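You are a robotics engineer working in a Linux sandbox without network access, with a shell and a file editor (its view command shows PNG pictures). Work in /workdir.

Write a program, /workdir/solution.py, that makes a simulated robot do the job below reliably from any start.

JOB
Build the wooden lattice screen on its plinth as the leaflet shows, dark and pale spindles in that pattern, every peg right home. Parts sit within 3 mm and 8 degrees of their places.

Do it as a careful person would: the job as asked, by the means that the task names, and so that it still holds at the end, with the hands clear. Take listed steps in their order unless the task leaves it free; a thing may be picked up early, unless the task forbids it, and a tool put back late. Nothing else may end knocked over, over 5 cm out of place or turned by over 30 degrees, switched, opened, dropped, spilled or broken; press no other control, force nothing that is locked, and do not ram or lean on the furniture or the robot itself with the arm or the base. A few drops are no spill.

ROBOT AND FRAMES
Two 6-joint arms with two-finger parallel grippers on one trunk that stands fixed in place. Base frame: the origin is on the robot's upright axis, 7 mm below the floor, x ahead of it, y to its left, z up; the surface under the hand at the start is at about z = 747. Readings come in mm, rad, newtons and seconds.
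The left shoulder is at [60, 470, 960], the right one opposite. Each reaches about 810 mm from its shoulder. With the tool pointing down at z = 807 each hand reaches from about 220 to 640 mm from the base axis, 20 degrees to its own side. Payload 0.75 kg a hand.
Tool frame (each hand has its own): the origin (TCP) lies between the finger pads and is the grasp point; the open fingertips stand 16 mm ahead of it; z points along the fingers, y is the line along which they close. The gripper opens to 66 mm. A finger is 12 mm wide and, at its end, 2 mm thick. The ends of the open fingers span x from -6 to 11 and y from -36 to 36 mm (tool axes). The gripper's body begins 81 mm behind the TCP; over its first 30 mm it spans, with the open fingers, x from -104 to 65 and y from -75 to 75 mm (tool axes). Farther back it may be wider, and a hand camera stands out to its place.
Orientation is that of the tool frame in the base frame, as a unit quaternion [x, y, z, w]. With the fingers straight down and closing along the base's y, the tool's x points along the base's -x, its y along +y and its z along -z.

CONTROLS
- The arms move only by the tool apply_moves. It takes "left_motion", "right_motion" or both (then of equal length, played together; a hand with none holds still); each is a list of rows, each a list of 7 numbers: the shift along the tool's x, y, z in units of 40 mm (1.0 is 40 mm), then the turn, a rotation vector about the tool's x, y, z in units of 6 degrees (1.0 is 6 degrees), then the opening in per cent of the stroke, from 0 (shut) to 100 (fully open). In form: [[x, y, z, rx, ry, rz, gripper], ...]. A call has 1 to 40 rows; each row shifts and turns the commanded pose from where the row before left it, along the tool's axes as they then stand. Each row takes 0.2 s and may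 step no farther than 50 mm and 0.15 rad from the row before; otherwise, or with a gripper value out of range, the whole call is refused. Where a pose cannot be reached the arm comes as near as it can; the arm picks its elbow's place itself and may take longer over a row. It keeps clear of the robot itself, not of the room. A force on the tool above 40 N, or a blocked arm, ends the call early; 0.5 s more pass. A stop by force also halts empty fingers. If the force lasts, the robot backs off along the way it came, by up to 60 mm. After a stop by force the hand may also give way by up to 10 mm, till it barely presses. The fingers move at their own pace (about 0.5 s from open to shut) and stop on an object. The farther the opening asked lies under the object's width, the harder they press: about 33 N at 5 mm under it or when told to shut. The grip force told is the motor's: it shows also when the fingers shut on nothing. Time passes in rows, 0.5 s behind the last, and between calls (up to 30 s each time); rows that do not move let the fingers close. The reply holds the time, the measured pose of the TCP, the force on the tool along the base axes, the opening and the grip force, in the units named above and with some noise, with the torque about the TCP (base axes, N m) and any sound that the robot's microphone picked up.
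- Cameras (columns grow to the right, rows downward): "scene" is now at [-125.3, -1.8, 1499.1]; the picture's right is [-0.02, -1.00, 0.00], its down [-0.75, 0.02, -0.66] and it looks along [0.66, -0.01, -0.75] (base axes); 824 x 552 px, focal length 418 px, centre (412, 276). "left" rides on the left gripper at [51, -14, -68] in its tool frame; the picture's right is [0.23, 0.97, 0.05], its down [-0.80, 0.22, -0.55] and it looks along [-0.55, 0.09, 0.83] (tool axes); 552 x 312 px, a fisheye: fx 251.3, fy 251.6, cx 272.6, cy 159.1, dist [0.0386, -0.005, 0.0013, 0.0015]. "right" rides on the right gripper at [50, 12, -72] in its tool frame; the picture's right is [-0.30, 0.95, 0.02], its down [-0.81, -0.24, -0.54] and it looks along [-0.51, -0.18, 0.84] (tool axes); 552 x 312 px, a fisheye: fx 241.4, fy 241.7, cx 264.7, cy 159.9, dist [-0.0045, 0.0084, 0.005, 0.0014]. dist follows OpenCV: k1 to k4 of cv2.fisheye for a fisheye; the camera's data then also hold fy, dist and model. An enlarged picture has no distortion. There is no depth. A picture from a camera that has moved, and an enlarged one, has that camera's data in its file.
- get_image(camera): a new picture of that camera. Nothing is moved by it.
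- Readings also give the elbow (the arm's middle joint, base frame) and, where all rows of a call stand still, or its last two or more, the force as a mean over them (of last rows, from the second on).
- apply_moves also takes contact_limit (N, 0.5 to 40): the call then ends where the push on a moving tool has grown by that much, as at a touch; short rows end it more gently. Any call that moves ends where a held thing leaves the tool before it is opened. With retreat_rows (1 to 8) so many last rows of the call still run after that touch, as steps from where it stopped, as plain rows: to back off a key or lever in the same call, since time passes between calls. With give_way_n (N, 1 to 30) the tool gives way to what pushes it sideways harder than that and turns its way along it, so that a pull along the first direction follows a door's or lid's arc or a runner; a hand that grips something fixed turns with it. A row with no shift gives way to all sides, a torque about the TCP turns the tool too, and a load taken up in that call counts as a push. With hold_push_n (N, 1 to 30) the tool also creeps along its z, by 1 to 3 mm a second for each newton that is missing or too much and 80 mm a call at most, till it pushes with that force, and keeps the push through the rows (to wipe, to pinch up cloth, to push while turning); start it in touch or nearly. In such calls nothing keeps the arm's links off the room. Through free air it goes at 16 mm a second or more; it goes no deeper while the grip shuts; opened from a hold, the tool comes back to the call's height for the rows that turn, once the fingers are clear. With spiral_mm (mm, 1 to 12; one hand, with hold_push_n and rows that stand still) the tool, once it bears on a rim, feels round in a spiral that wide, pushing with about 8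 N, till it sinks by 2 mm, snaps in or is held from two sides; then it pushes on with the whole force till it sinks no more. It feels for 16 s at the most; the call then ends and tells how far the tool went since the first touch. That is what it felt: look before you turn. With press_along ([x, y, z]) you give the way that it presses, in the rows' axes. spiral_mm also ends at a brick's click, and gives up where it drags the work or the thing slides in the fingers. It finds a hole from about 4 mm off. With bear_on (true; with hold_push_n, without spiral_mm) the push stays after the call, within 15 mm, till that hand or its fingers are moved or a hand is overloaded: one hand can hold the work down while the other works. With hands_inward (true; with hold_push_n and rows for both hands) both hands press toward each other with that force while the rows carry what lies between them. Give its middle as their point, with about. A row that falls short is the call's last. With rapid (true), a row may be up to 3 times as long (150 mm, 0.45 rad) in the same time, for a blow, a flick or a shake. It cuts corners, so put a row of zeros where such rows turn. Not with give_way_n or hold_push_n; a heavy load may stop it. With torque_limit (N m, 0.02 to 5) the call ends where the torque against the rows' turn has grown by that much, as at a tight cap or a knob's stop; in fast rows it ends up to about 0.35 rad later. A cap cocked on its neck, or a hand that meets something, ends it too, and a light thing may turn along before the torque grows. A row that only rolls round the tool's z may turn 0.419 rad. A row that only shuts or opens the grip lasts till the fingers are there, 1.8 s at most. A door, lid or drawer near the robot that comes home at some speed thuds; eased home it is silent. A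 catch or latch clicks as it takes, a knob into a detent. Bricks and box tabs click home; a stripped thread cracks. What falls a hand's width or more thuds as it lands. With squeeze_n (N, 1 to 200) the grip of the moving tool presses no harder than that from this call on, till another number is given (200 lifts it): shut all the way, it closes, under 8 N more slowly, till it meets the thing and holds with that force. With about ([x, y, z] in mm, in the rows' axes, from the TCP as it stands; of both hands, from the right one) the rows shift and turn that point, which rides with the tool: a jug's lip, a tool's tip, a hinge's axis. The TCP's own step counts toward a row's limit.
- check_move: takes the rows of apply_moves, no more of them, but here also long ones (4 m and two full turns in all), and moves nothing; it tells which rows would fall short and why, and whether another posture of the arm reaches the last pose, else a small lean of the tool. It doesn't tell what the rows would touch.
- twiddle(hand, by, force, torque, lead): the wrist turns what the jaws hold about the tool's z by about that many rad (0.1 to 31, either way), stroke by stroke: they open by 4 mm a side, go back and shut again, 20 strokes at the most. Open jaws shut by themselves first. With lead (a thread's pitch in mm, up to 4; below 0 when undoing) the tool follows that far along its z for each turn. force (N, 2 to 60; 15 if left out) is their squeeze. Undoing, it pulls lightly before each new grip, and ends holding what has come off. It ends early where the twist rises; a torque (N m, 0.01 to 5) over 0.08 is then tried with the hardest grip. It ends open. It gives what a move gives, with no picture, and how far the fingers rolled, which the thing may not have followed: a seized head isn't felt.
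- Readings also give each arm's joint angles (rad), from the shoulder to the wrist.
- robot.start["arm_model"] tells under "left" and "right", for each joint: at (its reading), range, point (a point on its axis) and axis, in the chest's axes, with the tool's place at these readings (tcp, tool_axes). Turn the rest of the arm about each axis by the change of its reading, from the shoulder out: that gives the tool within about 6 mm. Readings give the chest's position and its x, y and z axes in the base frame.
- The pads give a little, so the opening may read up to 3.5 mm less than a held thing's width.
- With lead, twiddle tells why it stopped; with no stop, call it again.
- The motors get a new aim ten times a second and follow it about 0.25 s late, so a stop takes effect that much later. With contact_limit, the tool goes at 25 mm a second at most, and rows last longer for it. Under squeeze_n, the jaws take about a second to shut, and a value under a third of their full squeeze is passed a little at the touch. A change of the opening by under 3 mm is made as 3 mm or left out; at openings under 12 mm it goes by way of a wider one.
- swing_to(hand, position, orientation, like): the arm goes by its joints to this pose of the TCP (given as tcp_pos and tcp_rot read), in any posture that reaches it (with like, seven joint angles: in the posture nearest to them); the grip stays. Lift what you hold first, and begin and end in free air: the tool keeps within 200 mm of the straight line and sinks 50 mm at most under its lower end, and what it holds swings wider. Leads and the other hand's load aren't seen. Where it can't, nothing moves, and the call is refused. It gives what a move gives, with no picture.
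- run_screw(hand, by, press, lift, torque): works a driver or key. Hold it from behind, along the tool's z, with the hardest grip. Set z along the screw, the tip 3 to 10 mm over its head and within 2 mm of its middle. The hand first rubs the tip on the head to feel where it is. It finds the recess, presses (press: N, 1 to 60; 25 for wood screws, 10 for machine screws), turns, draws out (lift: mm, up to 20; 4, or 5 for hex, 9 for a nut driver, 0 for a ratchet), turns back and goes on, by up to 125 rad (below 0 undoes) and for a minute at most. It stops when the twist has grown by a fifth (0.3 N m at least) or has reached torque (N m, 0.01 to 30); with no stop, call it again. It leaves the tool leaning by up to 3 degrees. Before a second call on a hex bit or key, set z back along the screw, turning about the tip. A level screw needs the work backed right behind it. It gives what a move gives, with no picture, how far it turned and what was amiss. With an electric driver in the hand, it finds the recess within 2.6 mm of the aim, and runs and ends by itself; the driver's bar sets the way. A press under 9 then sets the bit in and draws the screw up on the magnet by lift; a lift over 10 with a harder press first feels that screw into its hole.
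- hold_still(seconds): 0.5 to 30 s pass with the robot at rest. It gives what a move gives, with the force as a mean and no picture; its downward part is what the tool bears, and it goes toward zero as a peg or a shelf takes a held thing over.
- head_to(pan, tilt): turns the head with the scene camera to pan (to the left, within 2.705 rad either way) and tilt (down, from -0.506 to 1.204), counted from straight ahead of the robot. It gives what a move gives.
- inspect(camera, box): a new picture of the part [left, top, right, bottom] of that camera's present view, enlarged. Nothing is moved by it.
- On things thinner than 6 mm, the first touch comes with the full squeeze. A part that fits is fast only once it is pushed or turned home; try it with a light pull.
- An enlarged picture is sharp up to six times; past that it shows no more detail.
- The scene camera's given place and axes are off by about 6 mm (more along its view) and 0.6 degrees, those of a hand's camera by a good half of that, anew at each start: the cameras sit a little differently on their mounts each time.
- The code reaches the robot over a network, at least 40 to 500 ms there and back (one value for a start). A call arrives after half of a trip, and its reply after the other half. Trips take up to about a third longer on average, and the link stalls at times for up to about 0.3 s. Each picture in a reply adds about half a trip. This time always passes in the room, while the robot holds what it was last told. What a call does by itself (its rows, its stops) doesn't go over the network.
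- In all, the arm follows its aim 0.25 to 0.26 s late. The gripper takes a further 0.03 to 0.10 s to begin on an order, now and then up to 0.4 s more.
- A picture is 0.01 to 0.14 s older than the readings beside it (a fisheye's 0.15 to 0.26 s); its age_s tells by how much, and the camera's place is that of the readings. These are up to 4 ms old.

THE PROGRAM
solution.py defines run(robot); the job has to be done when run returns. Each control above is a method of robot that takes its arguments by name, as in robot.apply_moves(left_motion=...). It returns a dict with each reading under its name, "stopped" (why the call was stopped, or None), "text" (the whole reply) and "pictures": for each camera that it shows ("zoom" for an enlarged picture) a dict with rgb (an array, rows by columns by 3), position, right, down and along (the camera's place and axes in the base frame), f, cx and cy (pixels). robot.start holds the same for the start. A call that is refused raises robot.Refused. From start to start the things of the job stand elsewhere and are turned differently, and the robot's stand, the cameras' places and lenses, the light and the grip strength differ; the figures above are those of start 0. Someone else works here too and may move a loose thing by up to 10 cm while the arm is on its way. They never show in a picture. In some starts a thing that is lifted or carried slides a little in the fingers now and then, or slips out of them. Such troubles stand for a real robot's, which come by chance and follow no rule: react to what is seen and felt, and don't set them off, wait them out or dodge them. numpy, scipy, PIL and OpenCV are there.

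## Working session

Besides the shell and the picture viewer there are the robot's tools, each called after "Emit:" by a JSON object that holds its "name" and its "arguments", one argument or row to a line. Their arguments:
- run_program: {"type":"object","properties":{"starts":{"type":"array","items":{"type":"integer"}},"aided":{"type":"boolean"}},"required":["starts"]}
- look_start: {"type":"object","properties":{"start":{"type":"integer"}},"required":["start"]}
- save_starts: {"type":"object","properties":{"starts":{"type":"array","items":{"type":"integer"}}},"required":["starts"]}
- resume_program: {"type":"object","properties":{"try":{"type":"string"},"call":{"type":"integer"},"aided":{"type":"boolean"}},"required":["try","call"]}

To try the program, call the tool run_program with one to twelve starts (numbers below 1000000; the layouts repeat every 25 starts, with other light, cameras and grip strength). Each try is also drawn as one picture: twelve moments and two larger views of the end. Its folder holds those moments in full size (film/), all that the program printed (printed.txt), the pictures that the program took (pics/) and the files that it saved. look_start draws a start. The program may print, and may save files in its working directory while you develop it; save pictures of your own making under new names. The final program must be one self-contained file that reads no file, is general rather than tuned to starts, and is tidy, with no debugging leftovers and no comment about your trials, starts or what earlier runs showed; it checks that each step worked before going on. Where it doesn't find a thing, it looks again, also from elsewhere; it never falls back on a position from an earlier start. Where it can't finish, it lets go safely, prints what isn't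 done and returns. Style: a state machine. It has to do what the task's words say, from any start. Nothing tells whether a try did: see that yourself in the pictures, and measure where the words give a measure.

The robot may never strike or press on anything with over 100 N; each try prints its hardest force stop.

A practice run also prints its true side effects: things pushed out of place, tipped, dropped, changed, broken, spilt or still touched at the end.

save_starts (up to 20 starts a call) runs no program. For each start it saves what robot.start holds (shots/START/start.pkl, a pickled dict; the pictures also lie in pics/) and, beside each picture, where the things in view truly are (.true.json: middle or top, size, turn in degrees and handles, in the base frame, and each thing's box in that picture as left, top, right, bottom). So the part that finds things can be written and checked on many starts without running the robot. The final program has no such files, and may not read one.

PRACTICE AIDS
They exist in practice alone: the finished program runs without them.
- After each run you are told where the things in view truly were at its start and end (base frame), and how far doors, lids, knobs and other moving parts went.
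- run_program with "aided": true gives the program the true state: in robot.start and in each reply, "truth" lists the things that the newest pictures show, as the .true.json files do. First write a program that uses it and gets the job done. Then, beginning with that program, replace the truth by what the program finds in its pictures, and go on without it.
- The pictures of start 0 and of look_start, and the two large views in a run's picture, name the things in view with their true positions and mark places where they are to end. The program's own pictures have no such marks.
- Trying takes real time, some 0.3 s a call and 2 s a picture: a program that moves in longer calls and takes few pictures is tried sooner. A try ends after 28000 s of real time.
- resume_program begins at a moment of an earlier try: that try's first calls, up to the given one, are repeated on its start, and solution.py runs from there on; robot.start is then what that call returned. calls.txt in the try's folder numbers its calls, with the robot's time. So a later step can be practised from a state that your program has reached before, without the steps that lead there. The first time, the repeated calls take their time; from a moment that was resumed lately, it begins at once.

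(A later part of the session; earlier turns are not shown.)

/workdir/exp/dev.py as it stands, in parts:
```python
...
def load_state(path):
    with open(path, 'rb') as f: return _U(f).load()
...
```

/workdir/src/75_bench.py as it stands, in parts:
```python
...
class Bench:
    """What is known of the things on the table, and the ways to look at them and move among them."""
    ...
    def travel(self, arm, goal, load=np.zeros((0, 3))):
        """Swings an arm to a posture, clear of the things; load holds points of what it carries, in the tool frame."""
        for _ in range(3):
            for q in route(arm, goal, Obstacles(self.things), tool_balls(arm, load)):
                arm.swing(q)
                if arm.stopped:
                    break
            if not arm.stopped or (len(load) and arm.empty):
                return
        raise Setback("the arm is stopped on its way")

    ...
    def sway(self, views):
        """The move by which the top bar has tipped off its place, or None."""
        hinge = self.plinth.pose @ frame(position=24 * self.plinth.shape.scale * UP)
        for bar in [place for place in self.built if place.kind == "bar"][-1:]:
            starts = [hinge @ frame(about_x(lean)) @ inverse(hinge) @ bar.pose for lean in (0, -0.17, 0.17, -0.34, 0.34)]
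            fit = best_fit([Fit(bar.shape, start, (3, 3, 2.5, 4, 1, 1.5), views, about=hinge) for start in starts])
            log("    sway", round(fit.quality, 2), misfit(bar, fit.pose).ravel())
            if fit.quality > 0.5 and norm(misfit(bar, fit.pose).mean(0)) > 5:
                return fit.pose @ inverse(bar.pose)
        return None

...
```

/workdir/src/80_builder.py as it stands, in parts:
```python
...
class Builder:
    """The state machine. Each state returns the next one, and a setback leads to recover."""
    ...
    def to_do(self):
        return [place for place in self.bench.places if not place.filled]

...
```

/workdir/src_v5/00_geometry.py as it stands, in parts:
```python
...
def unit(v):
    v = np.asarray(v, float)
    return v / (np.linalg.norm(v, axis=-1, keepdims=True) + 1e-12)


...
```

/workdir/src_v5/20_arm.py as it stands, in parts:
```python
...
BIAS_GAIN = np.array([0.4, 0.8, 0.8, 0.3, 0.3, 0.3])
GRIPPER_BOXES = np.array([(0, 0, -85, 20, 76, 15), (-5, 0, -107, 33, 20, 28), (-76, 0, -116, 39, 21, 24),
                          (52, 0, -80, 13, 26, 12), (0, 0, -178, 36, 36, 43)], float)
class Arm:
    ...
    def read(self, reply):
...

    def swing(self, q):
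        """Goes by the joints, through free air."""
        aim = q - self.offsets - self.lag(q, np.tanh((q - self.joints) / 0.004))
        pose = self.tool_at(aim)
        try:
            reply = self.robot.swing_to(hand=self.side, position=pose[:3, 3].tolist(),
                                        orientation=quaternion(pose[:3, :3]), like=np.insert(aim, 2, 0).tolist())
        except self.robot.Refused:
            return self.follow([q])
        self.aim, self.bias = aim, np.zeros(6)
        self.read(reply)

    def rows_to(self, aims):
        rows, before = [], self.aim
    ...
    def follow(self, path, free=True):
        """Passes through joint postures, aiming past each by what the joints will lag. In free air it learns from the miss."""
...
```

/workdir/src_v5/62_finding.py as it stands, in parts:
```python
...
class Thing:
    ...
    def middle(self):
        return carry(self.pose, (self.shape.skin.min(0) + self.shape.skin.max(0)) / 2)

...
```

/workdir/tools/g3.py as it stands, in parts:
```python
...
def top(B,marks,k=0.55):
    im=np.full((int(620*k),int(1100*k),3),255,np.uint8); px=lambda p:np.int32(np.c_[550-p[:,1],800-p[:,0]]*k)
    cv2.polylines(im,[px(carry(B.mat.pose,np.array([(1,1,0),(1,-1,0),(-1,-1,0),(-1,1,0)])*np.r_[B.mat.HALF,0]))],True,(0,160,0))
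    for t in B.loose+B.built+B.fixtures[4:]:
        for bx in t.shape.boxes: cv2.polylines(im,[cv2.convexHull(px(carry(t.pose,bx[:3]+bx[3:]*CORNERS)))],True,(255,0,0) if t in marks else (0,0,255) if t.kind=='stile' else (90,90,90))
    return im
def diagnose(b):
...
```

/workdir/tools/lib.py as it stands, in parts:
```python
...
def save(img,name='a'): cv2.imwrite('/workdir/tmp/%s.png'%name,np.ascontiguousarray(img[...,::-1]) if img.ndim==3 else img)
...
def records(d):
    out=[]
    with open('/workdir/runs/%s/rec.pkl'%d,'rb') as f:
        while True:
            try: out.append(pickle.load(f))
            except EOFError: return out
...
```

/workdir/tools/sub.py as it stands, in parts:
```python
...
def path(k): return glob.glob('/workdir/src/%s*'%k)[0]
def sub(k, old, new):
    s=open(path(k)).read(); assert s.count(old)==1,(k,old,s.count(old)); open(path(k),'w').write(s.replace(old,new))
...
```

```bash
cd /workdir && cat src/40_shapes.py; cat tools/lib.py tools/sub.py tools/g2.py tools/g3.py
```

```text
# ---------------------------------------------------------------- the shapes of the parts

COLUMNS = np.array([-78.0, -26.0, 26.0, 78.0])
POSTS = np.array([-130.0, 130.0])
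SPINDLE_PROFILE = [(4.4, 10.4), (7.05, 9.05), (9.5, 5.4), (10.9, 6.8), (12, 4.6), (13.9, 4.6), (15.4, 7.4),
                   (17.7, 8.35), (20, 7.8), (20.01, 3.9), (27.75, 3.9), (29, 2.65), (29.01, 0)]
ARCHES = [(0, 30, 39.5), (56, 24, 27.5), (-56, 24, 27.5), (98, 16, 17.5), (-98, 16, 17.5)]
CHAMFER = 1.05
STILE_HOLE = np.array([100.0, 27.0, 17.0])


def carry_planes(pose, planes):
    """Planes (normal and offset) given in a frame, in that frame's parent."""
    normals = planes[..., :3] @ pose[:3, :3].T
    return np.concatenate([normals, planes[..., 3:] + normals @ pose[:3, 3:]], -1)


def box_planes(pose, boxes, margin=0.0):
    """Boxes (middle and half size, in a frame) as the six planes of each: normal and offset, in the parent."""
    normals = np.vstack([pose[:3, :3].T, -pose[:3, :3].T])
    offsets = carry(pose, boxes[:, :3]) @ normals.T + np.tile(boxes[:, 3:], 2) + margin
    return np.concatenate([np.broadcast_to(normals, (len(boxes), 6, 3)), offsets[..., None]], -1)


def finger_planes(tool, opening, margin):
    """The two wedge-shaped fingers and their roots, each as six planes."""
    wedges = []
    for side in (-1, 1):
        normals = unit([(0, -side, -0.1), (0, side, 0.41), (1, 0, 0.2), (-1, 0, 0.42), (0, 0, 1), (0, 0, -1)])
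        y = side * opening / 2
        points = np.array([(0, y, 17), (0, y + 1.5 * side, 17), (8, 0, 17), (-0.5, 0, 17), (0, 0, 17), (0, 0, -45)])
        normals = normals @ tool[:3, :3].T
        wedges.append(np.c_[normals, (normals * carry(tool, points)).sum(1) + margin])
    roots = np.array([(0, side * (opening / 2 + 16), -52, 29, 10, 11) for side in (-1, 1)])
    return np.vstack([wedges, box_planes(tool, roots, margin)])


def heights_over(points, solids):
    """How far each point lies outside each of the six planes of each solid."""
    planes = np.float32(solids).reshape(-1, 4)
    return (planes[:, :3] @ np.float32(points).T - planes[:, 3:]).reshape(len(solids), 6, len(points))


def hidden(points, eye, solids):
    """Which points the eye cannot see for the solids."""
    heights = heights_over(points, solids)
    rate = heights_over(eye[None], solids) - heights + 1e-9
    crossing = -heights / rate
    return (np.where(rate < 0, crossing, 0).max(1) < np.where(rate > 0, crossing, 1).min(1)).any(0)


def gaps(points, solids):
    """About how far each point lies outside each solid."""
    return heights_over(points, solids).max(1)


def box_points(boxes, spacing):
    """Points spread over the faces of boxes."""
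    points = []
    for box in boxes:
        steps = (np.linspace(-1, 1, int(2 * half / spacing) + 2) for half in box[3:])
        grid = np.array(list(itertools.product(*steps)))
        points.append(box[:3] + box[3:] * grid[np.abs(grid).max(1) == 1])
    return np.vstack(points)


def strokes(corners, spacing):
    """Points and tangents along a chain of straight lines."""
    rows = []
    for start, end in zip(np.array(corners, float), np.array(corners[1:], float)):
        count = int(np.clip(np.sqrt(norm(end - start) * 20) / spacing, 1, 40))
        rows += [np.r_[start + (end - start) * (k + 0.5) / count, unit(end - start)] for k in range(count)]
    return np.array(rows)


class Turned:
    """A body turned about z, given by pairs of height and radius from the bottom up."""

    def __init__(self, profile):
        self.profile = profile
        self.flanks = strokes(profile, 2.6)
        slopes, rings = unit(np.diff(profile, axis=0)), []
        for corner, before, after in zip(profile[1:], slopes, slopes[1:]):
            bend = before[1] * after[0] - before[0] * after[1]
            if bend > 0:
                angles = np.linspace(0, 2 * np.pi, int(8 + 3 * corner[1]), endpoint=False)
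                rings += [(*corner, angle, bend, *before, *after) for angle in angles]
        self.rings = np.array(rings)

    def contour(self, eye):
        """Points and tangents of the outline and of the sharp rims."""
        far, bearing = norm(eye[:2]) + 1e-6, heading(eye)
        z, r, dz, dr = self.flanks.T
        cosine = (r + dr * (eye[2] - z) / np.maximum(dz, 1e-6)) / far
        rows = []
        for angle in bearing + np.arccos(np.clip(cosine, -1, 1)) * [[-1], [1]]:
            c, s = np.cos(angle), np.sin(angle)
            rows.append(np.array([r * c, r * s, z, dr * c, dr * s, dz]).T[np.abs(cosine) < 1])
        z, r, angle, bend = self.rings[:, :4].T
        before, after = (dz * (far * np.cos(angle) - r) > dr * (eye[2] - z)
                         for dz, dr in (self.rings[:, 4:6].T, self.rings[:, 6:].T))
        c, s = np.cos(bearing + angle), np.sin(bearing + angle)
        rows.append(np.array([r * c, r * s, z, -s, c, 0 * c]).T[np.where(bend > 0.9, before | after, before ^ after)])
        return np.vstack(rows)

    def hides(self, points, eye):
        march = points[:, None] + unit(eye - points)[:, None] * 0.7 * 1.21 ** np.arange(22)[:, None]
        radii = np.interp(march[..., 2], *self.profile.T, left=0, right=0)
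        return (np.hypot(march[..., 0], march[..., 1]) < radii - 0.15).any(1)


class Shape:
    """A part's form at a scale: boxes that hold it, sharp edges, holes from above and turned sections."""

    def __init__(self, scale):
        self.scale = scale
        self.blocks = np.zeros((0, 6))
        self.boxes = np.zeros((0, 6))
        self.edges = np.zeros((0, 6))
        self.holes = np.zeros((0, 4))
        self.turned = []

    def add_box(self, middle, half):
        self.boxes = np.vstack([self.boxes, self.scale * np.r_[middle, half]])

    def add_edges(self, corners):
        self.edges = np.vstack([self.edges, strokes(self.scale * np.array(corners), 4.0)])

    def add_block(self, middle, half):
        self.add_box(middle, half)
        self.blocks = np.vstack([self.blocks, self.boxes[-1]])
        for axis, a, b in itertools.product(range(3), (-1, 1), (-1, 1)):
            self.add_edges([middle + np.roll([end, a, b], axis) * half for end in (-1, 1)])

    def add_holes(self, xs, y, z, radius):
        self.holes = np.vstack([self.holes, [self.scale * np.array([x, y, z, radius]) for x in xs]])

    def add_turned(self, profile):
        self.turned.append(Turned(self.scale * np.array(profile, float)))

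    def skin(self):
        return box_points(self.boxes, 7)

    def aspects(self):
        """Short outlines as seen from afar, at every ten degrees from z toward x."""
        outlines = [np.hstack(self.outline(about_y(np.radians(angle))[:, 2] * 500)) for angle in range(0, 91, 10)]
        return np.array([rows[np.linspace(0, len(rows) - 1, 48).astype(int)] for rows in outlines])

    def rims(self, eye):
        """The outline of the dark of each hole."""
        angles = np.arange(16) * np.pi / 8
        out = np.c_[np.cos(angles), np.sin(angles), 0 * angles]
        rims = self.holes[:, None, :3] + self.holes[:, None, 3:] * out
        facing = ((eye - rims) * (UP - out)).sum(-1, keepdims=True) > 0
        rims = rims + CHAMFER * self.scale * np.where(facing, -UP, out)
        rows = np.concatenate([rims, np.broadcast_to(np.cross(UP, out), rims.shape)], -1)
        return rows[unit(eye - self.holes[:, :3])[:, 2] > 0.3].reshape(-1, 6)

    def outline(self, eye):
        """Points and tangents of the edges that show from an eye, all in the part's frame."""
        rows = np.vstack([self.edges, *(body.contour(eye) for body in self.turned)])
        rows = np.vstack([rows[~hidden(rows[:, :3], eye, box_planes(frame(), self.blocks, -0.15))], self.rims(eye)])
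        for body in self.turned:
            rows = rows[~body.hides(rows[:, :3], eye)]
        return rows[:, :3], rows[:, 3:]


def make_shapes(scale):
    """The shapes of the kit. Long parts lie along their x, with the origin in the middle of the underside."""
    shapes = {kind: Shape(scale) for kind in ("plinth", "spindle", "bar", "stile", "rail", "crest", "rack")}
    plinth, spindle, bar, stile, rail, crest, rack = shapes.values()

    plinth.add_block((0, 0, 6), (159.5, 49.5, 5.5))
    plinth.add_block((0, 0, 18), (150, 20, 6))
    plinth.add_holes(COLUMNS, 0, 24, 4.25)
    plinth.add_holes(POSTS, 0, 24, 5.15)

    spindle.add_turned([(-z, r) for z, r in SPINDLE_PROFILE[::-1]] + SPINDLE_PROFILE)
    for half in ((10, 10, 8), (8, 8, 20), (3.9, 3.9, 29)):
        spindle.add_box((0, 0, 0), half)

    for x in COLUMNS:
        bar.add_block((x, 0, 10), (10, 10, 10))
    for x in (-120.25, 120.25):
        bar.add_block((x, 0, 10), (3.75, 3.75, 8))
    bar.add_holes(COLUMNS, 0, 20, 4.2)
    bar.add_box((0, 0, 10), (116, 8.5, 8.5))
    bar.blocks = np.vstack([bar.blocks, bar.boxes[-1]])

    stile.add_block((-3.5, 0, 80), (8.5, 12, 80))
    for y in (-8.4, 8.4):
        stile.add_block((8.5, y, 80), (3.5, 3.6, 80))
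    joint = (np.abs(stile.edges[:, 0] - 5 * scale) < 0.01) & (np.abs(stile.edges[:, 1]) > 4 * scale)
    stile.edges = stile.edges[~joint]
    stile.add_turned([(160, 3.9), (186.75, 3.9), (188, 2.65), (188.01, 0)])
    stile.add_turned([(-12.01, 0), (-12, 3.6), (-10.75, 4.85), (0, 4.85)])
    stile.add_box((0, 0, 88), (4.5, 4.5, 100))

    rail.add_block((0, 0, 9), (146, 12, 9))
    rail.add_holes([*COLUMNS, *POSTS], 0, 18, 4.25)

    crest.add_block((0, 0, 6), (146, 12, 6))
    crest.add_holes(POSTS, 0, 12, 4.25)
    for x, half, height in ARCHES:
        crest.add_box((x, 0, 12 + height / 2), (half, 7, height / 2))
        crest.blocks = np.vstack([crest.blocks, scale * np.array([x, 0, 12, 0.75 * half, 7, 0.6 * height])])
        arch = [(0, 0), (1, 0), (1, 0.33), (0.75, 0.62), (0, 1)]
        for y, side in itertools.product((-7, 7), (-1, 1)):
            crest.add_edges([(x + side * half * u, y, 12 + height * v) for u, v in arch[1:]])
            crest.add_edges([(x + side * half * u / 2, y, 15 + 0.59 * height * v) for u, v in arch])

    rack.add_block((0, 0, 2.25), (125, 52, 2.25))
    for y in (-27, 27):
        rack.add_block((0, y, 10.5), (120, 15, 6))
        rack.add_holes((-100, -40, 20), y, 16.5, 4.25)
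    return shapes
# exec this: gives all of src + dev in the caller's globals
import glob
for _f in sorted(glob.glob('/workdir/src/*.py'))+['/workdir/exp/dev.py']:
    exec(compile(open(_f).read(),_f,'exec'),globals())
def save(img,name='a'): cv2.imwrite('/workdir/tmp/%s.png'%name,np.ascontiguousarray(img[...,::-1]) if img.ndim==3 else img)
def tile(ims,cols,scale=1):
    h=max(i.shape[0] for i in ims); w=max(i.shape[1] for i in ims)
    ims=[np.dstack([i]*3) if i.ndim==2 else i for i in ims]
    ims=[np.pad(i,((0,h-i.shape[0]),(0,w-i.shape[1]),(0,0))) for i in ims]
    ims+= [ims[0]*0]*(-len(ims)%cols)
    g=np.vstack([np.hstack(ims[k:k+cols]) for k in range(0,len(ims),cols)])
    return g if scale==1 else cv2.resize(g,None,fx=scale,fy=scale,interpolation=cv2.INTER_AREA)
def gamma(im,g=0.6): return (255*(im/255.)**g).astype(np.uint8)
def rectify(v,origin,ex,ey,xr,yr,res,grid=10,g=0.7):
    xs=np.arange(xr[0],xr[1],res); ys=np.arange(yr[0],yr[1],res)
    P=origin+xs[None,:,None]*ex+ys[:,None,None]*ey
    im=gamma(cv2.remap(v.rgb,v.project(P).astype(np.float32),None,cv2.INTER_CUBIC),g).copy()
    o=im.copy()
    for x in np.arange(np.ceil(xr[0]/grid)*grid,xr[1],grid):
        c=int(round((x-xr[0])/res)); cv2.line(o,(c,0),(c,len(ys)),(0,255,255) if x else (255,0,0),1)
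    for y in np.arange(np.ceil(yr[0]/grid)*grid,yr[1],grid):
        c=int(round((y-yr[0])/res)); cv2.line(o,(0,c),(len(xs),c),(0,255,255) if y else (255,0,0),1)
    im=cv2.addWeighted(im,.7,o,.3,0)
    st=grid*(1 if grid/res>=28 else 2)
    for x in np.arange(np.ceil(xr[0]/st)*st,xr[1],st): cv2.putText(im,'%d'%x,(int((x-xr[0])/res)+1,10),0,.35,(255,255,0))
    for y in np.arange(np.ceil(yr[0]/st)*st,yr[1],st): cv2.putText(im,'%d'%y,(0,int((y-yr[0])/res)-1),0,.35,(255,255,0))
    return im
def records(d):
    out=[]
    with open('/workdir/runs/%s/rec.pkl'%d,'rb') as f:
        while True:
            try: out.append(pickle.load(f))
            except EOFError: return out
def tcp_of(r,side):
    x,y,z,w=unit(r[side+'_tcp_rot']); return frame(turn(unit([x,y,z])*2*np.arctan2(norm([x,y,z]),w)),r[side+'_tcp_pos'])
def truth_of(d,last=True):
    th={}
    for r in records(d):
        if isinstance(r[3],dict):
            for t in r[3].get('truth',[]) or []: th[(t['name'],tuple(t['centre']))]=t
    return list(th.values())
def crop(v,p,r,size=200,im=None):
    c=v.project(p); k=size/(2*r*v.f/norm(p-v.eye)); M=np.array([[k,0,size/2-k*c[0]],[0,k,size/2-k*c[1]]])
    return cv2.warpAffine(v.rgb if im is None else im,M,(size,size),flags=cv2.INTER_CUBIC)
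@functools.lru_cache(maxsize=None)
def _pics(d):
    fs=sorted(glob.glob('/workdir/runs/%s/pics/*_zoom.png'%d),key=lambda f:int(os.path.basename(f).split('_')[0]))
    ns=[r[0] for r in records(d) if r[1]=='inspect' and isinstance(r[3],dict)]
    return dict(zip(ns,fs[len(fs)-len(ns):]))
def pic(d,n): return np.ascontiguousarray(cv2.imread(_pics(d)[n])[...,::-1])
def views_of(d,B,lo,hi):
    out=[]
    for n,name,kw,r in records(d):
        if isinstance(r,dict) and 'left_tcp_pos' in r and n<=hi:
            for a in B.arms: a.read(r)
        if name=='inspect' and lo<=n<=hi:
            p=dict(r['pictures']['zoom']); p['rgb']=pic(d,n); o={'scene':B.head,'left':B.arms[0],'right':B.arms[1]}[kw['camera']]; v=View(p,o); v.n=n; out.append(v)
    return out
import glob
def path(k): return glob.glob('/workdir/src/%s*'%k)[0]
def sub(k, old, new):
    s=open(path(k)).read(); assert s.count(old)==1,(k,old,s.count(old)); open(path(k),'w').write(s.replace(old,new))
def between(k, start, end, new):
    s=open(path(k)).read(); i=s.index(start); j=s.index(end,i) if end else len(s); open(path(k),'w').write(s[:i]+new+s[j:])
# plan all steps offline
exec(open('/workdir/tools/lib.py').read())
def log(*a): pass
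for st in sys.argv[1:]:
    b=load_state('ds/L%s.pkl'%st); B=b.bench; B.places=places_of(b.pattern,B.shapes,B.plinth); b.searches=1; out=[]; t0=time.time()
    for k in range(40):
        n=b.choose().__name__
        if n=='finish': break
        if n=='search':
            if any(str(t)==str(b.to_do[0]) for t in B.loose): out.append('NONE:'+str(b.to_do[0])); save_state(b,'tmp/none_%s_%d.pkl'%(st,len(B.built)))
            b.to_do[0].filled=True; continue
        J=b.job; p=J.give.thing; B.loose.remove(J.take.thing); h=J.take.hold.name
        if J.cost>4.5 or p.kind!='spindle': out.append('%s%s%s%.0f'%('!'*(str(p)!=str(b.to_do[0])),p.kind[:2],b.arm.side[0].upper(),J.cost)+('(%d,%d)'%h[1:3] if p.kind=='stile' else '' if p.kind=='spindle' else '(%d)'%h[0][0])+'s'*(h[3]>0)+'k'*(h[4]!=0)+('' if p.base is B.plinth else '>' if p.risk<3 else '_'))
        if p.base is B.plinth: p.filled=True
        else: B.loose.append(Thing(p.kind,p.shape,p.pose,p.tone))
    print(st,' '.join(out),'n=%d %.0fs'%(k,time.time()-t0),flush=True)
exec(open('/workdir/tools/lib.py').read())
def log(*a): pass
def top(B,marks,k=0.55):
    im=np.full((int(620*k),int(1100*k),3),255,np.uint8); px=lambda p:np.int32(np.c_[550-p[:,1],800-p[:,0]]*k)
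    cv2.polylines(im,[px(carry(B.mat.pose,np.array([(1,1,0),(1,-1,0),(-1,-1,0),(-1,1,0)])*np.r_[B.mat.HALF,0]))],True,(0,160,0))
    for t in B.loose+B.built+B.fixtures[4:]:
        for bx in t.shape.boxes: cv2.polylines(im,[cv2.convexHull(px(carry(t.pose,bx[:3]+bx[3:]*CORNERS)))],True,(255,0,0) if t in marks else (0,0,255) if t.kind=='stile' else (90,90,90))
    return im
def diagnose(b):
    B=b.bench; place=b.to_do[0]; parts=[t for t in B.loose if str(t)==str(place)]; H=holds_for(place.kind,place.shape); s=[]
    for t in parts+[place]:
        O=Obstacles([o for o in B.things if o is not t]); r=[]
        for a in B.arms:
            c=sorted([(round(x.cost,1),h.name[0][0] or h.name[0][2],*h.name[1:3]) for h in H for x in [best_stance(a,t,h,O,[])] if x]); free=sum(Stance(a,t,h,w).cost<99 for h in H for w in TWINS[t.kind])
            r.append('%s(%d/%d) %s'%(a.side[0],len(c),free,' '.join('%.1f@%d,%d,%d'%x for x in c[:3])))
        s.append('   %s %s tilt %d: %s'%('PLACE' if t is place else 'part',(t.middle-[0,0,B.mat.z]).round(),np.degrees(np.arccos(abs(t.pose[2,2]).clip(0,1))),' | '.join(r)))
    return parts,'\n'.join(s)
if __name__=='__main__':
  ims=[]
  for f in sorted(glob.glob('tmp/none_*')):
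    b=load_state(f); parts,s=diagnose(b); print(f,b.to_do[0]); print(s)
    if parts: im=top(b.bench,parts); cv2.putText(im,f[9:-4],(5,15),0,.5,(0,0,0)); ims.append(im)
  if ims: save(tile(ims,3))
```

```bash
cd /workdir && cat tmp/t8.py; ls tmp/*.py; cat exp/dev.py
```

```text
exec(open('/workdir/tools/lib.py').read())
for d,m in (('030_start37',785),('030_start37',264),('025_start28',625)):
    for n,name,kw,r in records(d):
        if m-2<=n<=m+1:
            side=kw.get('hand') or [k for k in kw if 'motion' in k][0][:-7]
            print(n,name,np.round(kw.get('like',[]),2),r if not isinstance(r,dict) else (r[side+'_joint angles'],r['stopped'],r['text'].split('\n')[0][:150]))
tmp/e1.py
tmp/solution_030.py
tmp/t1.py
tmp/t2.py
tmp/t3.py
tmp/t4.py
tmp/t5.py
tmp/t6.py
tmp/t7.py
tmp/t8.py
# ---- dev only
import os, pickle, time, traceback, sys
np.set_printoptions(precision=2, suppress=True, linewidth=220)
class Recorder:
    def __init__(s, robot):
        s._r = robot; s.start = robot.start; s.Refused = robot.Refused; s.n = 0; s.clock = 0; s.truth = robot.start.get('truth')
        s._f = open('rec.pkl', 'wb'); s._put('start', {}, robot.start)
    def _put(s, name, kw, r):
        if isinstance(r, dict):
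            s.clock = r.get('clock', s.clock); s.truth = r.get('truth', s.truth)
            r = dict(r); r['pictures'] = {k: {a: b for a, b in v.items() if a != 'rgb'} for k, v in r.get('pictures', {}).items()}
        pickle.dump((s.n, name, kw, r), s._f); s._f.flush()
    def __getattr__(s, name):
        if name.startswith('_'): raise AttributeError(name)
        def call(**kw):
            s.n += 1
            try: r = getattr(s._r, name)(**kw)
            except s.Refused as e:
                s._put(name, kw, str(e)); s.n -= 1; log('REFUSED', name, str(e)[:200]); raise
            s._put(name, kw, r)
            if r.get('stopped'): log('STOPPED', r['stopped'])
            for l in r['text'].split('\n'):
                if name not in ('inspect', 'get_image') and not l.startswith(('left_', 'right_', 'clock', 'chest', 'head pan', 'left joints allow', 'right joints allow')): log('TEXT', l)
            return r
        return call
REC = None
LOG = None
def log(*a):
    global LOG
    if LOG is None: LOG = open('out.txt', 'w') if REC is not None and isinstance(REC, Recorder) else sys.stdout
    print('[%d %.0fs]' % (REC.n, REC.clock) if REC else '', *a, file=LOG, flush=True)
def dev_wrap(fn):
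    def run(robot):
        global REC
        REC = Recorder(robot); t0 = time.time()
        try: fn(REC)
        except SystemExit: pass
        except Exception: log(traceback.format_exc()); print('EXC', traceback.format_exc()[-300:])
        log('real %.0f s, cpu %.0f s' % (time.time() - t0, time.process_time()))
    return run
class _P(pickle.Pickler):
    def persistent_id(s, o):
        if isinstance(o, Recorder): return 'robot'
        if isinstance(o, type) and globals().get(o.__name__) is o and o.__module__ == __name__: return 'class:' + o.__name__
class _U(pickle.Unpickler):
    def persistent_load(s, k): return REC if k == 'robot' else globals()[k[6:]]
def save_state(obj, name=None):
    with open(name or 'state_%d.pkl' % REC.n, 'wb') as f: _P(f).dump(obj)
def load_state(path):
    with open(path, 'rb') as f: return _U(f).load()
def overlay(view, items, g=0.75):
    im=(255*(view.rgb/255.)**g).astype(np.uint8).copy()
    for it in items:
        if isinstance(it, (Fit,Sight)):
            for s in getattr(it,'sights',[it]):
                if s.view is view:
                    for p,k in zip(s.pixels+s.slope@(s.end-s.x),s.weights): cv2.circle(im,tuple((p*8).astype(int)),8,((0,255,0) if isinstance(s.shape,Group) else (0,255,255)) if k>.4 else (255,0,0),-1,cv2.LINE_AA,3)
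        else:
            shape,pose=it[:2]; P,_=shape.outline(local(pose,view.eye))
            for p in view.project(carry(pose,P)):
                if abs(p).max()<3000: cv2.circle(im,tuple((p*8).astype(int)),8,it[2] if len(it)>2 else (0,255,255),-1,cv2.LINE_AA,3)
    return im
def note_sights(sights):
    if not isinstance(REC,Recorder) or not sights: return
    views=list({id(s.view):s.view for s in sights}.values()); ims=[overlay(v,sights) for v in views]
    ims=[cv2.resize(i,(int(552*i.shape[1]/i.shape[0]),552),interpolation=cv2.INTER_AREA) for i in ims]
    os.makedirs('fits',exist_ok=True); cv2.imwrite('fits/%04d.jpg'%REC.n,np.hstack(ims)[...,::-1],[cv2.IMWRITE_JPEG_QUALITY,88])
STOP_AT=[None]
def checkpoint(b,state):
    n=state.__name__
    if n in('choose','recover','align','finish','search','carry'):
        os.makedirs('st',exist_ok=True); save_state((b,n),'st/%d.pkl'%REC.n)
    if STOP_AT[0] and STOP_AT[0](b,n): raise SystemExit
def resume(robot,path):
    b,n=load_state(path); REC.n=int(os.path.basename(path)[:-4]); b.calibrate=getattr(b,n); first=b.calibrate
    def once():
        del b.calibrate; return first()
    once.__name__='resumed'; b.calibrate=once; b.run()
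def deg6(d): return d*[1,1,1,57.3,57.3,57.3]
View.__getstate__=lambda s:{k:v for k,v in s.__dict__.items() if k!='edges'}
```

```bash
cd /workdir && cat src/50_fitting.py
```

```text
# ---------------------------------------------------------------- fitting a shape to pictures

BINS = 8


class Edges:
    """The edges in a picture."""

    def __init__(self, rgb):
        red, green, blue = cv2.split(np.log(rgb.astype(np.float32) + 14))
        tones = cv2.merge([0.5 * (red + green), 2.2 * (red - green), green - blue])
        self.tones = blur(tones, 0.8)
        gx, gy = (cv2.Sobel(cv2.pyrDown(tones), -1, k, 1 - k) / 8 for k in (1, 0))
        xx, xy, yy = (sum(cv2.split(product)) for product in (gx * gx, gx * gy, gy * gy))
        angles = np.arange(BINS, dtype=np.float32) * np.pi / BINS
        across = [np.sqrt(c * c * xx + 2 * c * s * xy + s * s * yy + 1e-6)
                  for c, s in zip(np.cos(angles), np.sin(angles))]
        clear = [np.maximum(across[k] - 1.5 * across[k - BINS // 2], 0) for k in range(BINS)]
        floor = 0.02 + blur(np.sqrt(xx + yy), 4)
        self.clear = [np.uint8(255 * c / (c + floor)) for c in clear]
        self.maps = {}

    def near(self, u, v, normals, radius):
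        """How clear an edge with the normal's direction lies within so many pixels of each pixel."""
        if radius not in self.maps:
            disc = cv2.getStructuringElement(cv2.MORPH_ELLIPSE, (2 * (radius // 4) + 1,) * 2)
            self.maps[radius] = np.array([blur(cv2.dilate(c, disc), radius / 4) for c in self.clear])
        _, rows, columns = self.maps[radius].shape
        bins = np.round(np.arctan2(normals[..., 1], normals[..., 0]) * BINS / np.pi).astype(np.int32) % BINS
        u, v = (np.clip(w * 0.5 + 0.5, 0, n - 1).astype(np.int32) for w, n in ((u, columns), (v, rows)))
        return self.maps[radius].take((bins[..., None] * rows + v) * columns + u)


class Sight:
    """The outline of a shape in one view, and how it moves with the unknowns of a fit."""

    def __init__(self, view, shape, pose_of, solids, x):
        self.view, self.shape, self.x = view, shape, x
        pose = pose_of(x)
        points, tangents = shape.outline(local(pose, view.eye))
        seen = view.inside(view.project(carry(pose, points)), 4)
        seen[seen] = ~hidden(carry(pose, points[seen]), view.eye, np.vstack([solids, view.solids]))
        points, tangents, self.share = points[seen], tangents[seen], seen.mean()
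        self.pixels, slope = jacobian(lambda x: view.project(carry(pose_of(x), points)).ravel(), x)
        self.pixels, self.slope = self.pixels.reshape(-1, 2), slope.reshape(-1, 2, len(x))
        self.along = unit(view.project(carry(pose, points + 0.1 * tangents)) - self.pixels)
        self.normals = self.along[:, ::-1] * [1, -1]
        self.zoom = view.f / np.median(np.r_[norm(carry(pose, points) - view.eye), norm(pose[:3, 3] - view.eye)])

    def scores(self, xs, radius):
        """The summed clearness of the edges under the outline, for many values of the unknowns."""
        some = slice(None, None, len(self.pixels) // 120 + 1)
        steps = np.float32(xs - self.x).T
        u, v = (np.float32(self.pixels[some, k, None]) + np.float32(self.slope[some, k]) @ steps for k in (0, 1))
        return self.view.edges.near(u, v, self.normals[some], radius).sum(0) * some.step / 255

    def find_edges(self, search):
        """The clearest edges across the outline at each of its points: their offsets and their clearness."""
        offsets = np.arange(-search - 2, search + 3)
        grid = self.pixels[:, None] + offsets[:, None] * self.normals[:, None]
        colours = sum(cv2.remap(self.view.edges.tones, np.float32(grid + k * self.along[:, None]), None,
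                                cv2.INTER_LINEAR, borderMode=cv2.BORDER_REPLICATE) for k in (-2, 0, 2)) / 3
        steep = norm(colours[:, 2:] - colours[:, :-2])
        three = np.array([steep[:, :-2], steep[:, 1:-1], steep[:, 2:]])
        floor = 0.015 + 1.5 * np.percentile(steep, 40, axis=1, keepdims=True)
        clear = np.where(three.argmax(0) == 1, three[1] ** 2 / (three[1] ** 2 + floor ** 2), 0)
        clear *= np.sqrt(three[1] / (cv2.dilate(three[1], np.ones((1, 9))) + 1e-6))
        best = np.argsort(-clear, axis=1)[:, :4]
        self.offsets = np.take_along_axis(offsets[2:-2] + np.clip(peak_offset(three), -1, 1), best, 1)
        self.clear = np.take_along_axis(clear, best, 1)
        self.rate = (self.slope * self.normals[..., None]).sum(1)

    def misses(self, x, tolerance):
        """For each point, how far off its likeliest edge is, and how much that counts."""
        miss = self.offsets - (self.rate @ (x - self.x))[:, None]
        weight = self.clear / (1 + (miss / tolerance) ** 2) ** 2
        best = weight.argmax(1)[:, None]
        return np.take_along_axis(miss, best, 1)[:, 0], np.take_along_axis(weight, best, 1)[:, 0]


class Doubt:
    """The ways in which a pose may be off: shifts, turns (degrees) and growth, in and about a frame."""

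    def __init__(self, about, spread):
        self.about, self.back, self.spread = about, inverse(about), spread
        spread = np.r_[spread, 0][:7] * np.array([1, 1, 1, *[np.pi / 180] * 3, 1])
        self.basis = np.diag(spread)[:, spread > 0]
        self.size = self.basis.shape[1]

    def __call__(self, x):
        step = self.basis @ x
        return self.about @ frame(turn(step[3:6]) * (1 + step[6]), step[:3]) @ self.back


def sights_of(subjects, x):
    """The sights worth having of some subjects, each a view, a shape, its pose by the unknowns, and solids."""
    sights = [Sight(*subject, x) for subject in subjects]
    return [sight for sight in sights if len(sight.pixels) >= 10]


def search(subjects, x, free=1.0):
    """Tries many values of the free unknowns at random, and then others ever closer round the best of them."""
    sights, dice = sights_of(subjects, x), np.random.default_rng(0)
    if not sights:
        return x
    moves = free * np.sqrt(np.max([(sight.slope ** 2).sum(1).mean(0) for sight in sights], 0)) + 1e-6
    count = sum(len(sight.pixels) for sight in sights)
    xs = np.vstack([x, x + 1.2 * free * dice.normal(size=(2500, len(x)))])
    for radius in (13, 13, 6, 6, 3, 3)[0 if moves.max() > 20 else 2:]:
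        score = sum(sight.scores(xs, radius) for sight in sights) / count
        best = xs[np.argsort(0.002 * (xs ** 2).sum(1) - score)[:30]]
        jitter = free * np.minimum(0.5 * radius / moves, 0.5)
        xs = np.vstack([best, np.repeat(best, 25, 0) + jitter * dice.normal(size=(750, len(x)))])
    return best[0]


def refine(subjects, x):
    """Draws the outlines onto the edges near them. Returns the unknowns and the sights, each with its weights."""
    for tolerances in ((5, 4, 3, 2), (2, 1.5, 1.5, 1.5)):
        sights = sights_of(subjects, x)
        for sight in sights:
            sight.find_edges(9)
        for tolerance in tolerances:
            normal, pull = np.eye(len(x)), -x
            for sight in sights:
                miss, weight = sight.misses(x, tolerance)
                weighed = sight.rate.T * weight / (1.5 + 0.25 * sight.zoom) ** 2
                normal, pull = normal + weighed @ sight.rate, pull + weighed @ miss
            x = x + np.linalg.solve(normal, pull)
    for sight in sights:
        sight.weights = sight.misses(x, 2.5)[1]
        sight.end = x  # DEV
    return x, sights


def quality_of(sights):
    """The share of some outlines that lies on edges."""
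    return np.concatenate([[0.0], *(sight.weights for sight in sights)]).mean()


class Fit:
    """The pose in which a shape's outline lies best on the edges in some views, and the share of it in sight."""

    def __init__(self, shape, start, spread, views, solids=np.zeros((0, 6, 4)), about=None):
        doubt = Doubt(start if about is None else about, spread)
        subjects = [(view, shape, lambda x: doubt(x) @ start, solids) for view in views
                    if view.inside(view.project(carry(start, shape.skin))).mean() > 0.1]
        x, self.sights = refine(subjects, search(subjects, np.zeros(doubt.size)))
        self.pose = doubt(x) @ start
        self.growth = norm(self.pose[:3, 0])
        self.pose[:3, :3] /= self.growth
        self.quality = quality_of(self.sights)
        self.share = max((sight.share for sight in self.sights), default=0.0)


class Group:
    """Several things as one shape, in the base frame."""

    def __init__(self, things):
        self.things = things
        self.skin = np.vstack([thing.skin for thing in things])

    def outline(self, eye):
        rows = []
        for thing in self.things:
            points, tangents = thing.shape.outline(local(thing.pose, eye))
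            points, tangents = carry(thing.pose, points), tangents @ thing.pose[:3, :3].T
            others = solids_of([other for other in self.things if other is not thing], -0.2)
            rows.append(np.c_[points, tangents][~hidden(points, eye, others)])
        return np.hsplit(np.vstack(rows), 2)


class Gauging:
    """A part by a hand and the things that are to take it, as the scene camera and that hand's camera show them.

    shift is how the seat has moved, and error leads from where the arm reckons a pose to where it is.
    pose is the part's, in the arm's reckoning.
    """

    def __init__(self, scene, close, seat, others, mouth, part, doubt):
        shift, error = Doubt(mouth, (2, 2, 0, 0, 0, 0.7)), Doubt(mouth, (1.5, 1.5, 1.5, 0.2, 0.2, 0.2))
        group, behind, before = Group(seat), solids_of(seat + others, -0.2), solids_of([part] + others, 1.5)
        subjects = [(scene, group, lambda x: shift(x[:3]), before),
                    (close, group, lambda x: inverse(error(x[3:9])) @ shift(x[:3]), before),
                    (scene, part.shape, lambda x: error(x[3:9]) @ doubt(x[9:]) @ part.pose, behind),
                    (close, part.shape, lambda x: doubt(x[9:]) @ part.pose, behind)]
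        stages = np.repeat([0, 1, 2], [3, 6, doubt.size])
        x = np.zeros(len(stages))
        for stage, some in enumerate((subjects[:1], subjects[1:2], subjects[2:])):
            x = search(some, x, stages == stage)
        x, self.sights = refine(subjects, x)
        self.shift, self.error, self.pose = shift(x[:3]), error(x[3:9]), doubt(x[9:]) @ part.pose
        seen = [sight for sight in self.sights if sight.shape is group]
        self.seat_changed = quality_of(seen) < 0.48 and sum(len(sight.weights) for sight in seen) > 80
        self.quality = quality_of([sight for sight in self.sights if sight.shape is not group])
        log("  gauge", [(len(s.weights), round(float(s.weights.mean()), 2)) for s in self.sights], "shift", x[:3] * [2, 2, .7], "err", x[3:9] * np.repeat([1.5, .2], 3), "part", deg6((doubt.basis @ x[9:])[:6]))
        note_sights(self.sights)  # DEV
```

```bash
cd /workdir && grep -h REFUSED runs/03*/out.txt runs/025*/out.txt | cut -d' ' -f3- | sed 's/[0-9]\+/N/g' | sort | uniq -c | sort -rn | head; cat > tmp/t8.py <<'E'
exec(open('/workdir/tools/lib.py').read())
for d,m in (('030_start37',785),('030_start37',264),('025_start28',625)):
    for n,name,kw,r in records(d):
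        if m-2<=n<=m+1 and name in('swing_to','apply_moves'):
            side=kw.get('hand') or [k for k in kw if 'motion' in k][0][:-7]
            print(n,name,np.round(kw.get('like',[len(kw.get(side+'_motion',[]))]),2),'REF' if not isinstance(r,dict) else (r[side+'_joint angles'],r['stopped'],r['clock']))
E
python3 tmp/t8.py
```

```text
     94 REFUSED swing_to it found no way there; nothing moved
785 apply_moves [8] ([0.897, 0.766, 0.0, 1.459, 0.637, 0.682, 1.826], None, 990.0)
786 apply_moves [1] ([0.897, 0.766, 0.0, 1.457, 0.634, 0.682, 1.833], None, 990.8)
264 apply_moves [3] ([1.042, 0.986, 0.0, 0.922, -1.004, 0.372, 1.194], None, 359.6)
625 apply_moves [7] ([1.094, 0.892, 0.0, 1.253, 0.012, 0.442, 0.044], None, 752.2)
626 apply_moves [4] ([1.094, 0.901, 0.0, 1.253, 0.017, 0.426, 0.037], None, 753.6)
```

```bash
cd /workdir && cat > tmp/t9.py <<'E'
exec(open('/workdir/tools/lib.py').read())
rows=[]
for d in sorted(os.path.basename(p) for p in glob.glob('runs/030*')+glob.glob('runs/025*')):
    R=records(d); last=R[0][3]
    for i,(n,name,kw,r) in enumerate(R):
        if name=='swing_to' and not isinstance(r,dict):
            s=kw['hand']; q0=np.delete(last[s+'_joint angles'],2); q1=np.delete(kw['like'],2)
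            j=i+1
            while R[j][1]=='apply_moves' and len(R[j][2][s+'_motion'])==40 and R[j+1][1]=='apply_moves': j+=1
            qe=np.delete(R[j][3][s+'_joint angles'],2)
            rows.append((abs(qe-q1).max(),d[4:],n,last[s+'_opening'],q0,q1,qe-q1))
        if isinstance(r,dict) and 'left_tcp_pos' in r: last=r
rows.sort(key=lambda r:-r[0])
for r in rows[:7]+rows[7::6]: print('%.2f'%r[0],*r[1:])
print(sum(r[3]>30 for r in rows))
E
python3 tmp/t9.py
```

```text
0.09 start58 858 65.9 [-0.01 -0.55  1.9   0.02  1.82 -0.01] [ 0.68 -1.23  2.46 -0.27  1.97 -0.36] [-0.09  0.04 -0.03  0.02 -0.02 -0.03]
0.06 start33 804 66.0 [-0.01 -0.55  1.91  0.02  1.82  0.01] [ 0.66 -1.25  2.46 -0.26  1.99 -0.43] [-0.06  0.04 -0.04  0.02 -0.02  0.01]
0.04 start38 517 19.0 [ 0.21  0.69  1.6  -1.63 -0.48  1.23] [ 1.    0.55  1.01 -0.81  0.86  1.19] [-0.    0.04  0.01  0.01 -0.   -0.  ]
0.04 start25 693 18.2 [ 0.85  0.83  1.16 -0.48  0.7  -1.93] [ 0.83  0.6   1.33 -0.29  0.59  0.58] [-0.    0.04  0.    0.01  0.01 -0.01]
0.04 start25 959 18.2 [ 0.65  0.92  0.95 -0.01  0.85  0.53] [ 0.99  0.53  1.2  -1.26  0.39 -1.67] [-0.    0.04 -0.01  0.02  0.   -0.02]
0.04 start43 499 19.1 [ 0.38  0.57  1.67  0.74  1.4  -2.38] [ 1.12  0.39  1.14 -0.57  0.41  0.74] [-0.    0.04  0.01  0.02  0.01 -0.02]
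0.04 start38 453 19.0 [0.33 0.71 1.22 0.45 1.15 1.49] [ 0.98  0.47  1.2   1.58 -0.42 -1.4 ] [-0.    0.04  0.01  0.01  0.01 -0.  ]
0.04 start38 420 19.5 [ 0.13  0.62  1.39  0.74  1.54 -2.4 ] [ 0.98  0.4   1.11 -0.55  0.46  0.68] [-0.    0.04  0.01  0.02  0.01 -0.03]
0.04 start32 497 18.9 [ 0.48  0.39  2.26  0.21 -0.45 -0.16] [ 0.98  0.13  1.34 -0.99  0.59  1.28] [-0.    0.04  0.01  0.01  0.   -0.  ]
0.03 start28 666 18.9 [ 1.04  0.79  1.24 -0.25  1.35 -0.83] [ 0.84  0.29  1.74  1.37 -0.76 -1.01] [ 0.    0.03  0.   -0.    0.   -0.  ]
0.03 start25 1064 19.4 [ 0.56  0.88  1.01  0.55  1.1  -2.72] [ 0.87  0.07  2.1  -0.3  -0.57 -0.16] [-0.    0.03 -0.    0.    0.01 -0.01]
0.02 start33 756 23.1 [ 0.14 -0.1   2.11  1.24  0.6   1.47] [ 0.86  0.34  1.27 -0.93  0.95 -1.68] [-0.    0.    0.02  0.01 -0.01  0.01]
0.02 start30 353 19.0 [ 0.72  0.28  2.45  0.39 -0.73 -0.13] [ 1.05  0.68  1.27 -1.41  0.56  1.7 ] [-0.    0.    0.02  0.   -0.01  0.  ]
0.02 start33 433 19.4 [ 1.13  0.62  1.76  1.45 -0.43 -1.03] [ 0.86  0.69  1.2  -0.96  0.55  1.29] [ 0.    0.01  0.02  0.   -0.   -0.  ]
0.02 start45 448 18.6 [ 0.42  0.26  1.69 -0.6  -0.34  0.5 ] [ 0.86  0.87  0.89  0.67  0.43 -0.71] [ 0.    0.01  0.02 -0.01 -0.01  0.01]
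0.02 start37 159 18.2 [-0.84 -0.58  2.64 -1.96 -0.74  0.74] [ 0.87  0.58  1.66 -0.98  0.81  1.86] [-0.    0.    0.02  0.   -0.01 -0.01]
0.02 start33 130 19.4 [ 0.46 -0.12  2.42 -0.09 -0.48  0.06] [ 0.87  0.87  1.23 -1.18  0.57  1.57] [-0.    0.01  0.02  0.   -0.01  0.  ]
0.02 start58 636 19.2 [ 1.07  0.47  2.12  0.96 -0.49 -0.56] [ 0.86  0.6   1.15 -0.8   0.63  1.1 ] [ 0.    0.01  0.02  0.01 -0.01 -0.01]
0.01 start32 162 18.9 [ 0.51 -0.13  2.61  1.36 -0.51 -0.58] [ 0.9   0.82  1.26 -0.6   0.47  0.89] [-0.    0.01  0.01  0.01 -0.01 -0.01]
0.01 start33 346 19.0 [ 0.34 -0.25  2.56 -0.58 -0.42  0.29] [ 0.81  0.74  1.21 -0.63  0.54  0.88] [-0.    0.01  0.01  0.01  0.   -0.01]
0.01 start33 335 35.0 [-0.01 -0.55  1.91  0.02  1.82  0.  ] [ 0.32  0.04  2.6  -0.66 -0.4   0.37] [-0.01  0.   -0.   -0.01  0.01  0.  ]
4
```

```bash
cd /workdir && cat > tmp/e2.py <<'E'
exec(open('tools/sub.py').read())
sub('20', '''    def swing(self, q):
        """Goes by the joints, through free air."""
''','''    def swing(self, q, stride=1.6):
        """Goes evenly by the joints, through free air. Only within a stride is the way left to the robot."""
        if np.abs(q - self.joints).max() > stride:
            self.follow([q + 0.1 * unit(self.joints - q)])
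            if self.stopped:
                return
''')
sub('20','''        except self.robot.Refused:
            return self.follow([q])
        self.aim, self.bias = aim, np.zeros(6)
        self.read(reply)
''','''        except self.robot.Refused:
            self.follow([q])
        else:
            self.aim, self.bias = aim, np.zeros(6)
            self.read(reply)
''')
sub('75','arm.swing(q)\n                if arm.stopped','arm.swing(q, 0.5 if len(load) else 1.6)\n                if arm.stopped')
sub('20','(-76, 0, -116, 39, 21, 24)','(-76, 0, -111, 39, 21, 29)')
sub('75','fit.quality > 0.5 and norm','fit.quality > 0.44 and norm')
E
python3 tmp/e2.py; cat >> exp/dev.py <<'E'
Bench.leaning=[]; Bench.bars=[]; Builder.engaged=False
E
rm -f tmp/none_*; (python3 tools/g2.py 0 1 2 3 4 5 6 7 8 9 10 11 > tmp/g2a.txt 2>&1 &) ; timeout 570 python3 tools/g2.py 12 13 14 15 16 17 18 19 20 21 22 23 > tmp/g2b.txt 2>&1; cat tmp/g2a.txt tmp/g2b.txt
```

```text
0 baL2(-26) baL3(-26) spL5> stL1(-36,180) stR3(-50,180) raL3(-40) crR13(-54)k> crL2(-54) n=20 18s
1 baR3(-26) baR3(-26) spR6 stL4(-65,270) stR1(-36,180) raL6(-20)> raR3(-40) crR2(-12) n=19 21s
2 baR1(-26) baR2(-26) stL2(-36,180) stR1(-24,180) raL5(-20)> raR2(0) crR4(-12) n=19 16s
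3 baR2(-26) baR3(-26) spL23sk_ stL5(-65,270) stR1(-36,180) raL7(-20)> raR3(0) crR2(-12) n=23 36s
4 baR3(-26) baR4(-26) spL5s stL6(-36,0)> stL3(-65,270) stR1(-50,180) raL7(0)> raR4(-60) crR2(-54) n=21 23s
5 baL2(-26) baL2(-26) spR6s stL1(-36,180) stR2(-50,180) raL3(-20) crR4(-12)> crL2(-12) n=19 20s
6 baL3(-26) baL4(-26) spR5 stL1(-24,180) stR1(-50,180) raL4(40) crR5(0)> crL2(-54) n=21 29s
7 baR2(-26) baR2(-26) stL3(-65,180) stR2(-50,90) raL6(0)> raR2(-40) crR1(-12) n=19 17s
8 baL6(-78) baL7(-78) stL2(-65,180) stR3(-50,90) raL11(0)> raR7(-80) crR6(-96) n=22 42s
9 baR1(-26) baR2(26) spL6> stL7(-12,180)> stL5(-65,270) stR0(-24,180) raL5(-20)> raR2(0) crR1(0) n=24 36s
10 baL3(-26) spR5> baL3(-26) spR6> spR7s stL1(-36,180) stR2(-65,180) raL4(-60) crR5(0)> crL2(-54) n=22 32s
11 baL4(-26) baL6(-26) spR9> !crR1(12)> stL1(-36,180) stR3(-50,90) raL5(-60) crR6(0)> crL3(-54) n=22 32s
12 baR1(-26) spR5s spL11sk> stL7(-65,270) stR0(-12,0) raL6(-20)> raR1(0) crR0(-12) n=22 38s
13 baL3(-26) baR5(-26) stL1(-36,180) stR1(-50,180) raL5(-40) crR4(-54) n=18 15s
14 baR3(26) baR4(-26) spR6s stL1(-50,180) stR1(-36,180) raL5(-80) crR3(-54) n=18 29s
15 baR2(-26) baR2(-26) stL2(-50,180) stR1(-24,180) raL5(0)> raR2(0) crR1(0) n=19 18s
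16 baL3(-26) baL5(-78) stL1(-36,180) stR3(-50,90) raL4(-60) crR5(0)> crL2(-54) n=19 22s
17 baL2(-26) baL3(-26) spR7s spL5s stL1(-24,180) stR4(-65,90) raL4(-60) crR4(-12)> crL2(-12) n=23 37s
18 baL1(-26) baL3(-26) spR6s stL1(-36,180) stR1(-36,180) raL2(-40) crR3(0)> crL0(0) n=19 34s
19 baR1(-26) baR9(-26)k> baR1(-26) spL7> spL5> stL1(-24,180) stR1(-24,180) raL5(0)> raR1(0) crR4(0) n=22 40s
20 baR1(-26) baR1(-26) spL6s> spL13s_ !raL2(-20)> spL21sk_ stR3(20,180) stL12(-50,90)_ stR5(70,270) raR1(0) crR1(-12) n=24 56s
21 baR2(-26) baR2(-26) stL2(-50,270) stR1(-36,180) raL7(-20)> raR3(-20) crR2(-54) n=19 15s
22 baL2(-26) baL3(-26) stL1(-36,180) stR1(-36,180) raL3(-60) crR3(-54) n=18 21s
23 baL1(-26) baR6(-26)> baL2(-26) !raL2(-40)> spL7 stL1(0,0) stR5(-12,180)> stR3(-65,90) raL2(-20) crR3(-12)> crL1(-12) n=22 37s
```

```bash
cd /workdir && cat > tmp/t1.py <<'E'
__name__='x'
exec(open('/workdir/tools/g3.py').read())
b,n=load_state('runs/032_start25/st/1242.pkl'); parts,s=diagnose(b); print(n,b.to_do[0]); print(s); save(top(b.bench,parts,0.7))
print([(str(t),t.middle.round()) for t in b.bench.loose]); print(b.bench.fixtures[4].pose, b.bench.fixtures[4].shape.boxes)
E
python3 tmp/t1.py
```

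```text
search pale spindle
   part [575. -92.  10.] tilt 89: l(0/0)  | r(0/275) 
   PLACE [491. -27. 154.] tilt 0: l(19/443) 1.9@0,-80,0 2.2@0,70,0 2.3@0,85,0 | r(24/612) 0.3@0,40,0 0.4@0,46,0 0.4@0,85,0
[('rack', array([ 530., -323.,  765.])), ('rack', array([451., 323., 765.])), ('stile', array([ 438., -355.,  856.])), ('stile', array([368., 272., 856.])), ('rail', array([426., 213., 765.])), ('pale spindle', array([575., -92., 766.])), ('crest', array([ 355., -280.,  781.]))]
[[  0.17   0.49  -0.85 711.48]
 [ -0.99   0.07  -0.15  28.35]
 [ -0.01   0.87   0.5  894.12]
 [  0.     0.     0.     1.  ]] [[  0.     0.   -10.   234.56 168.96  20.  ]]
```

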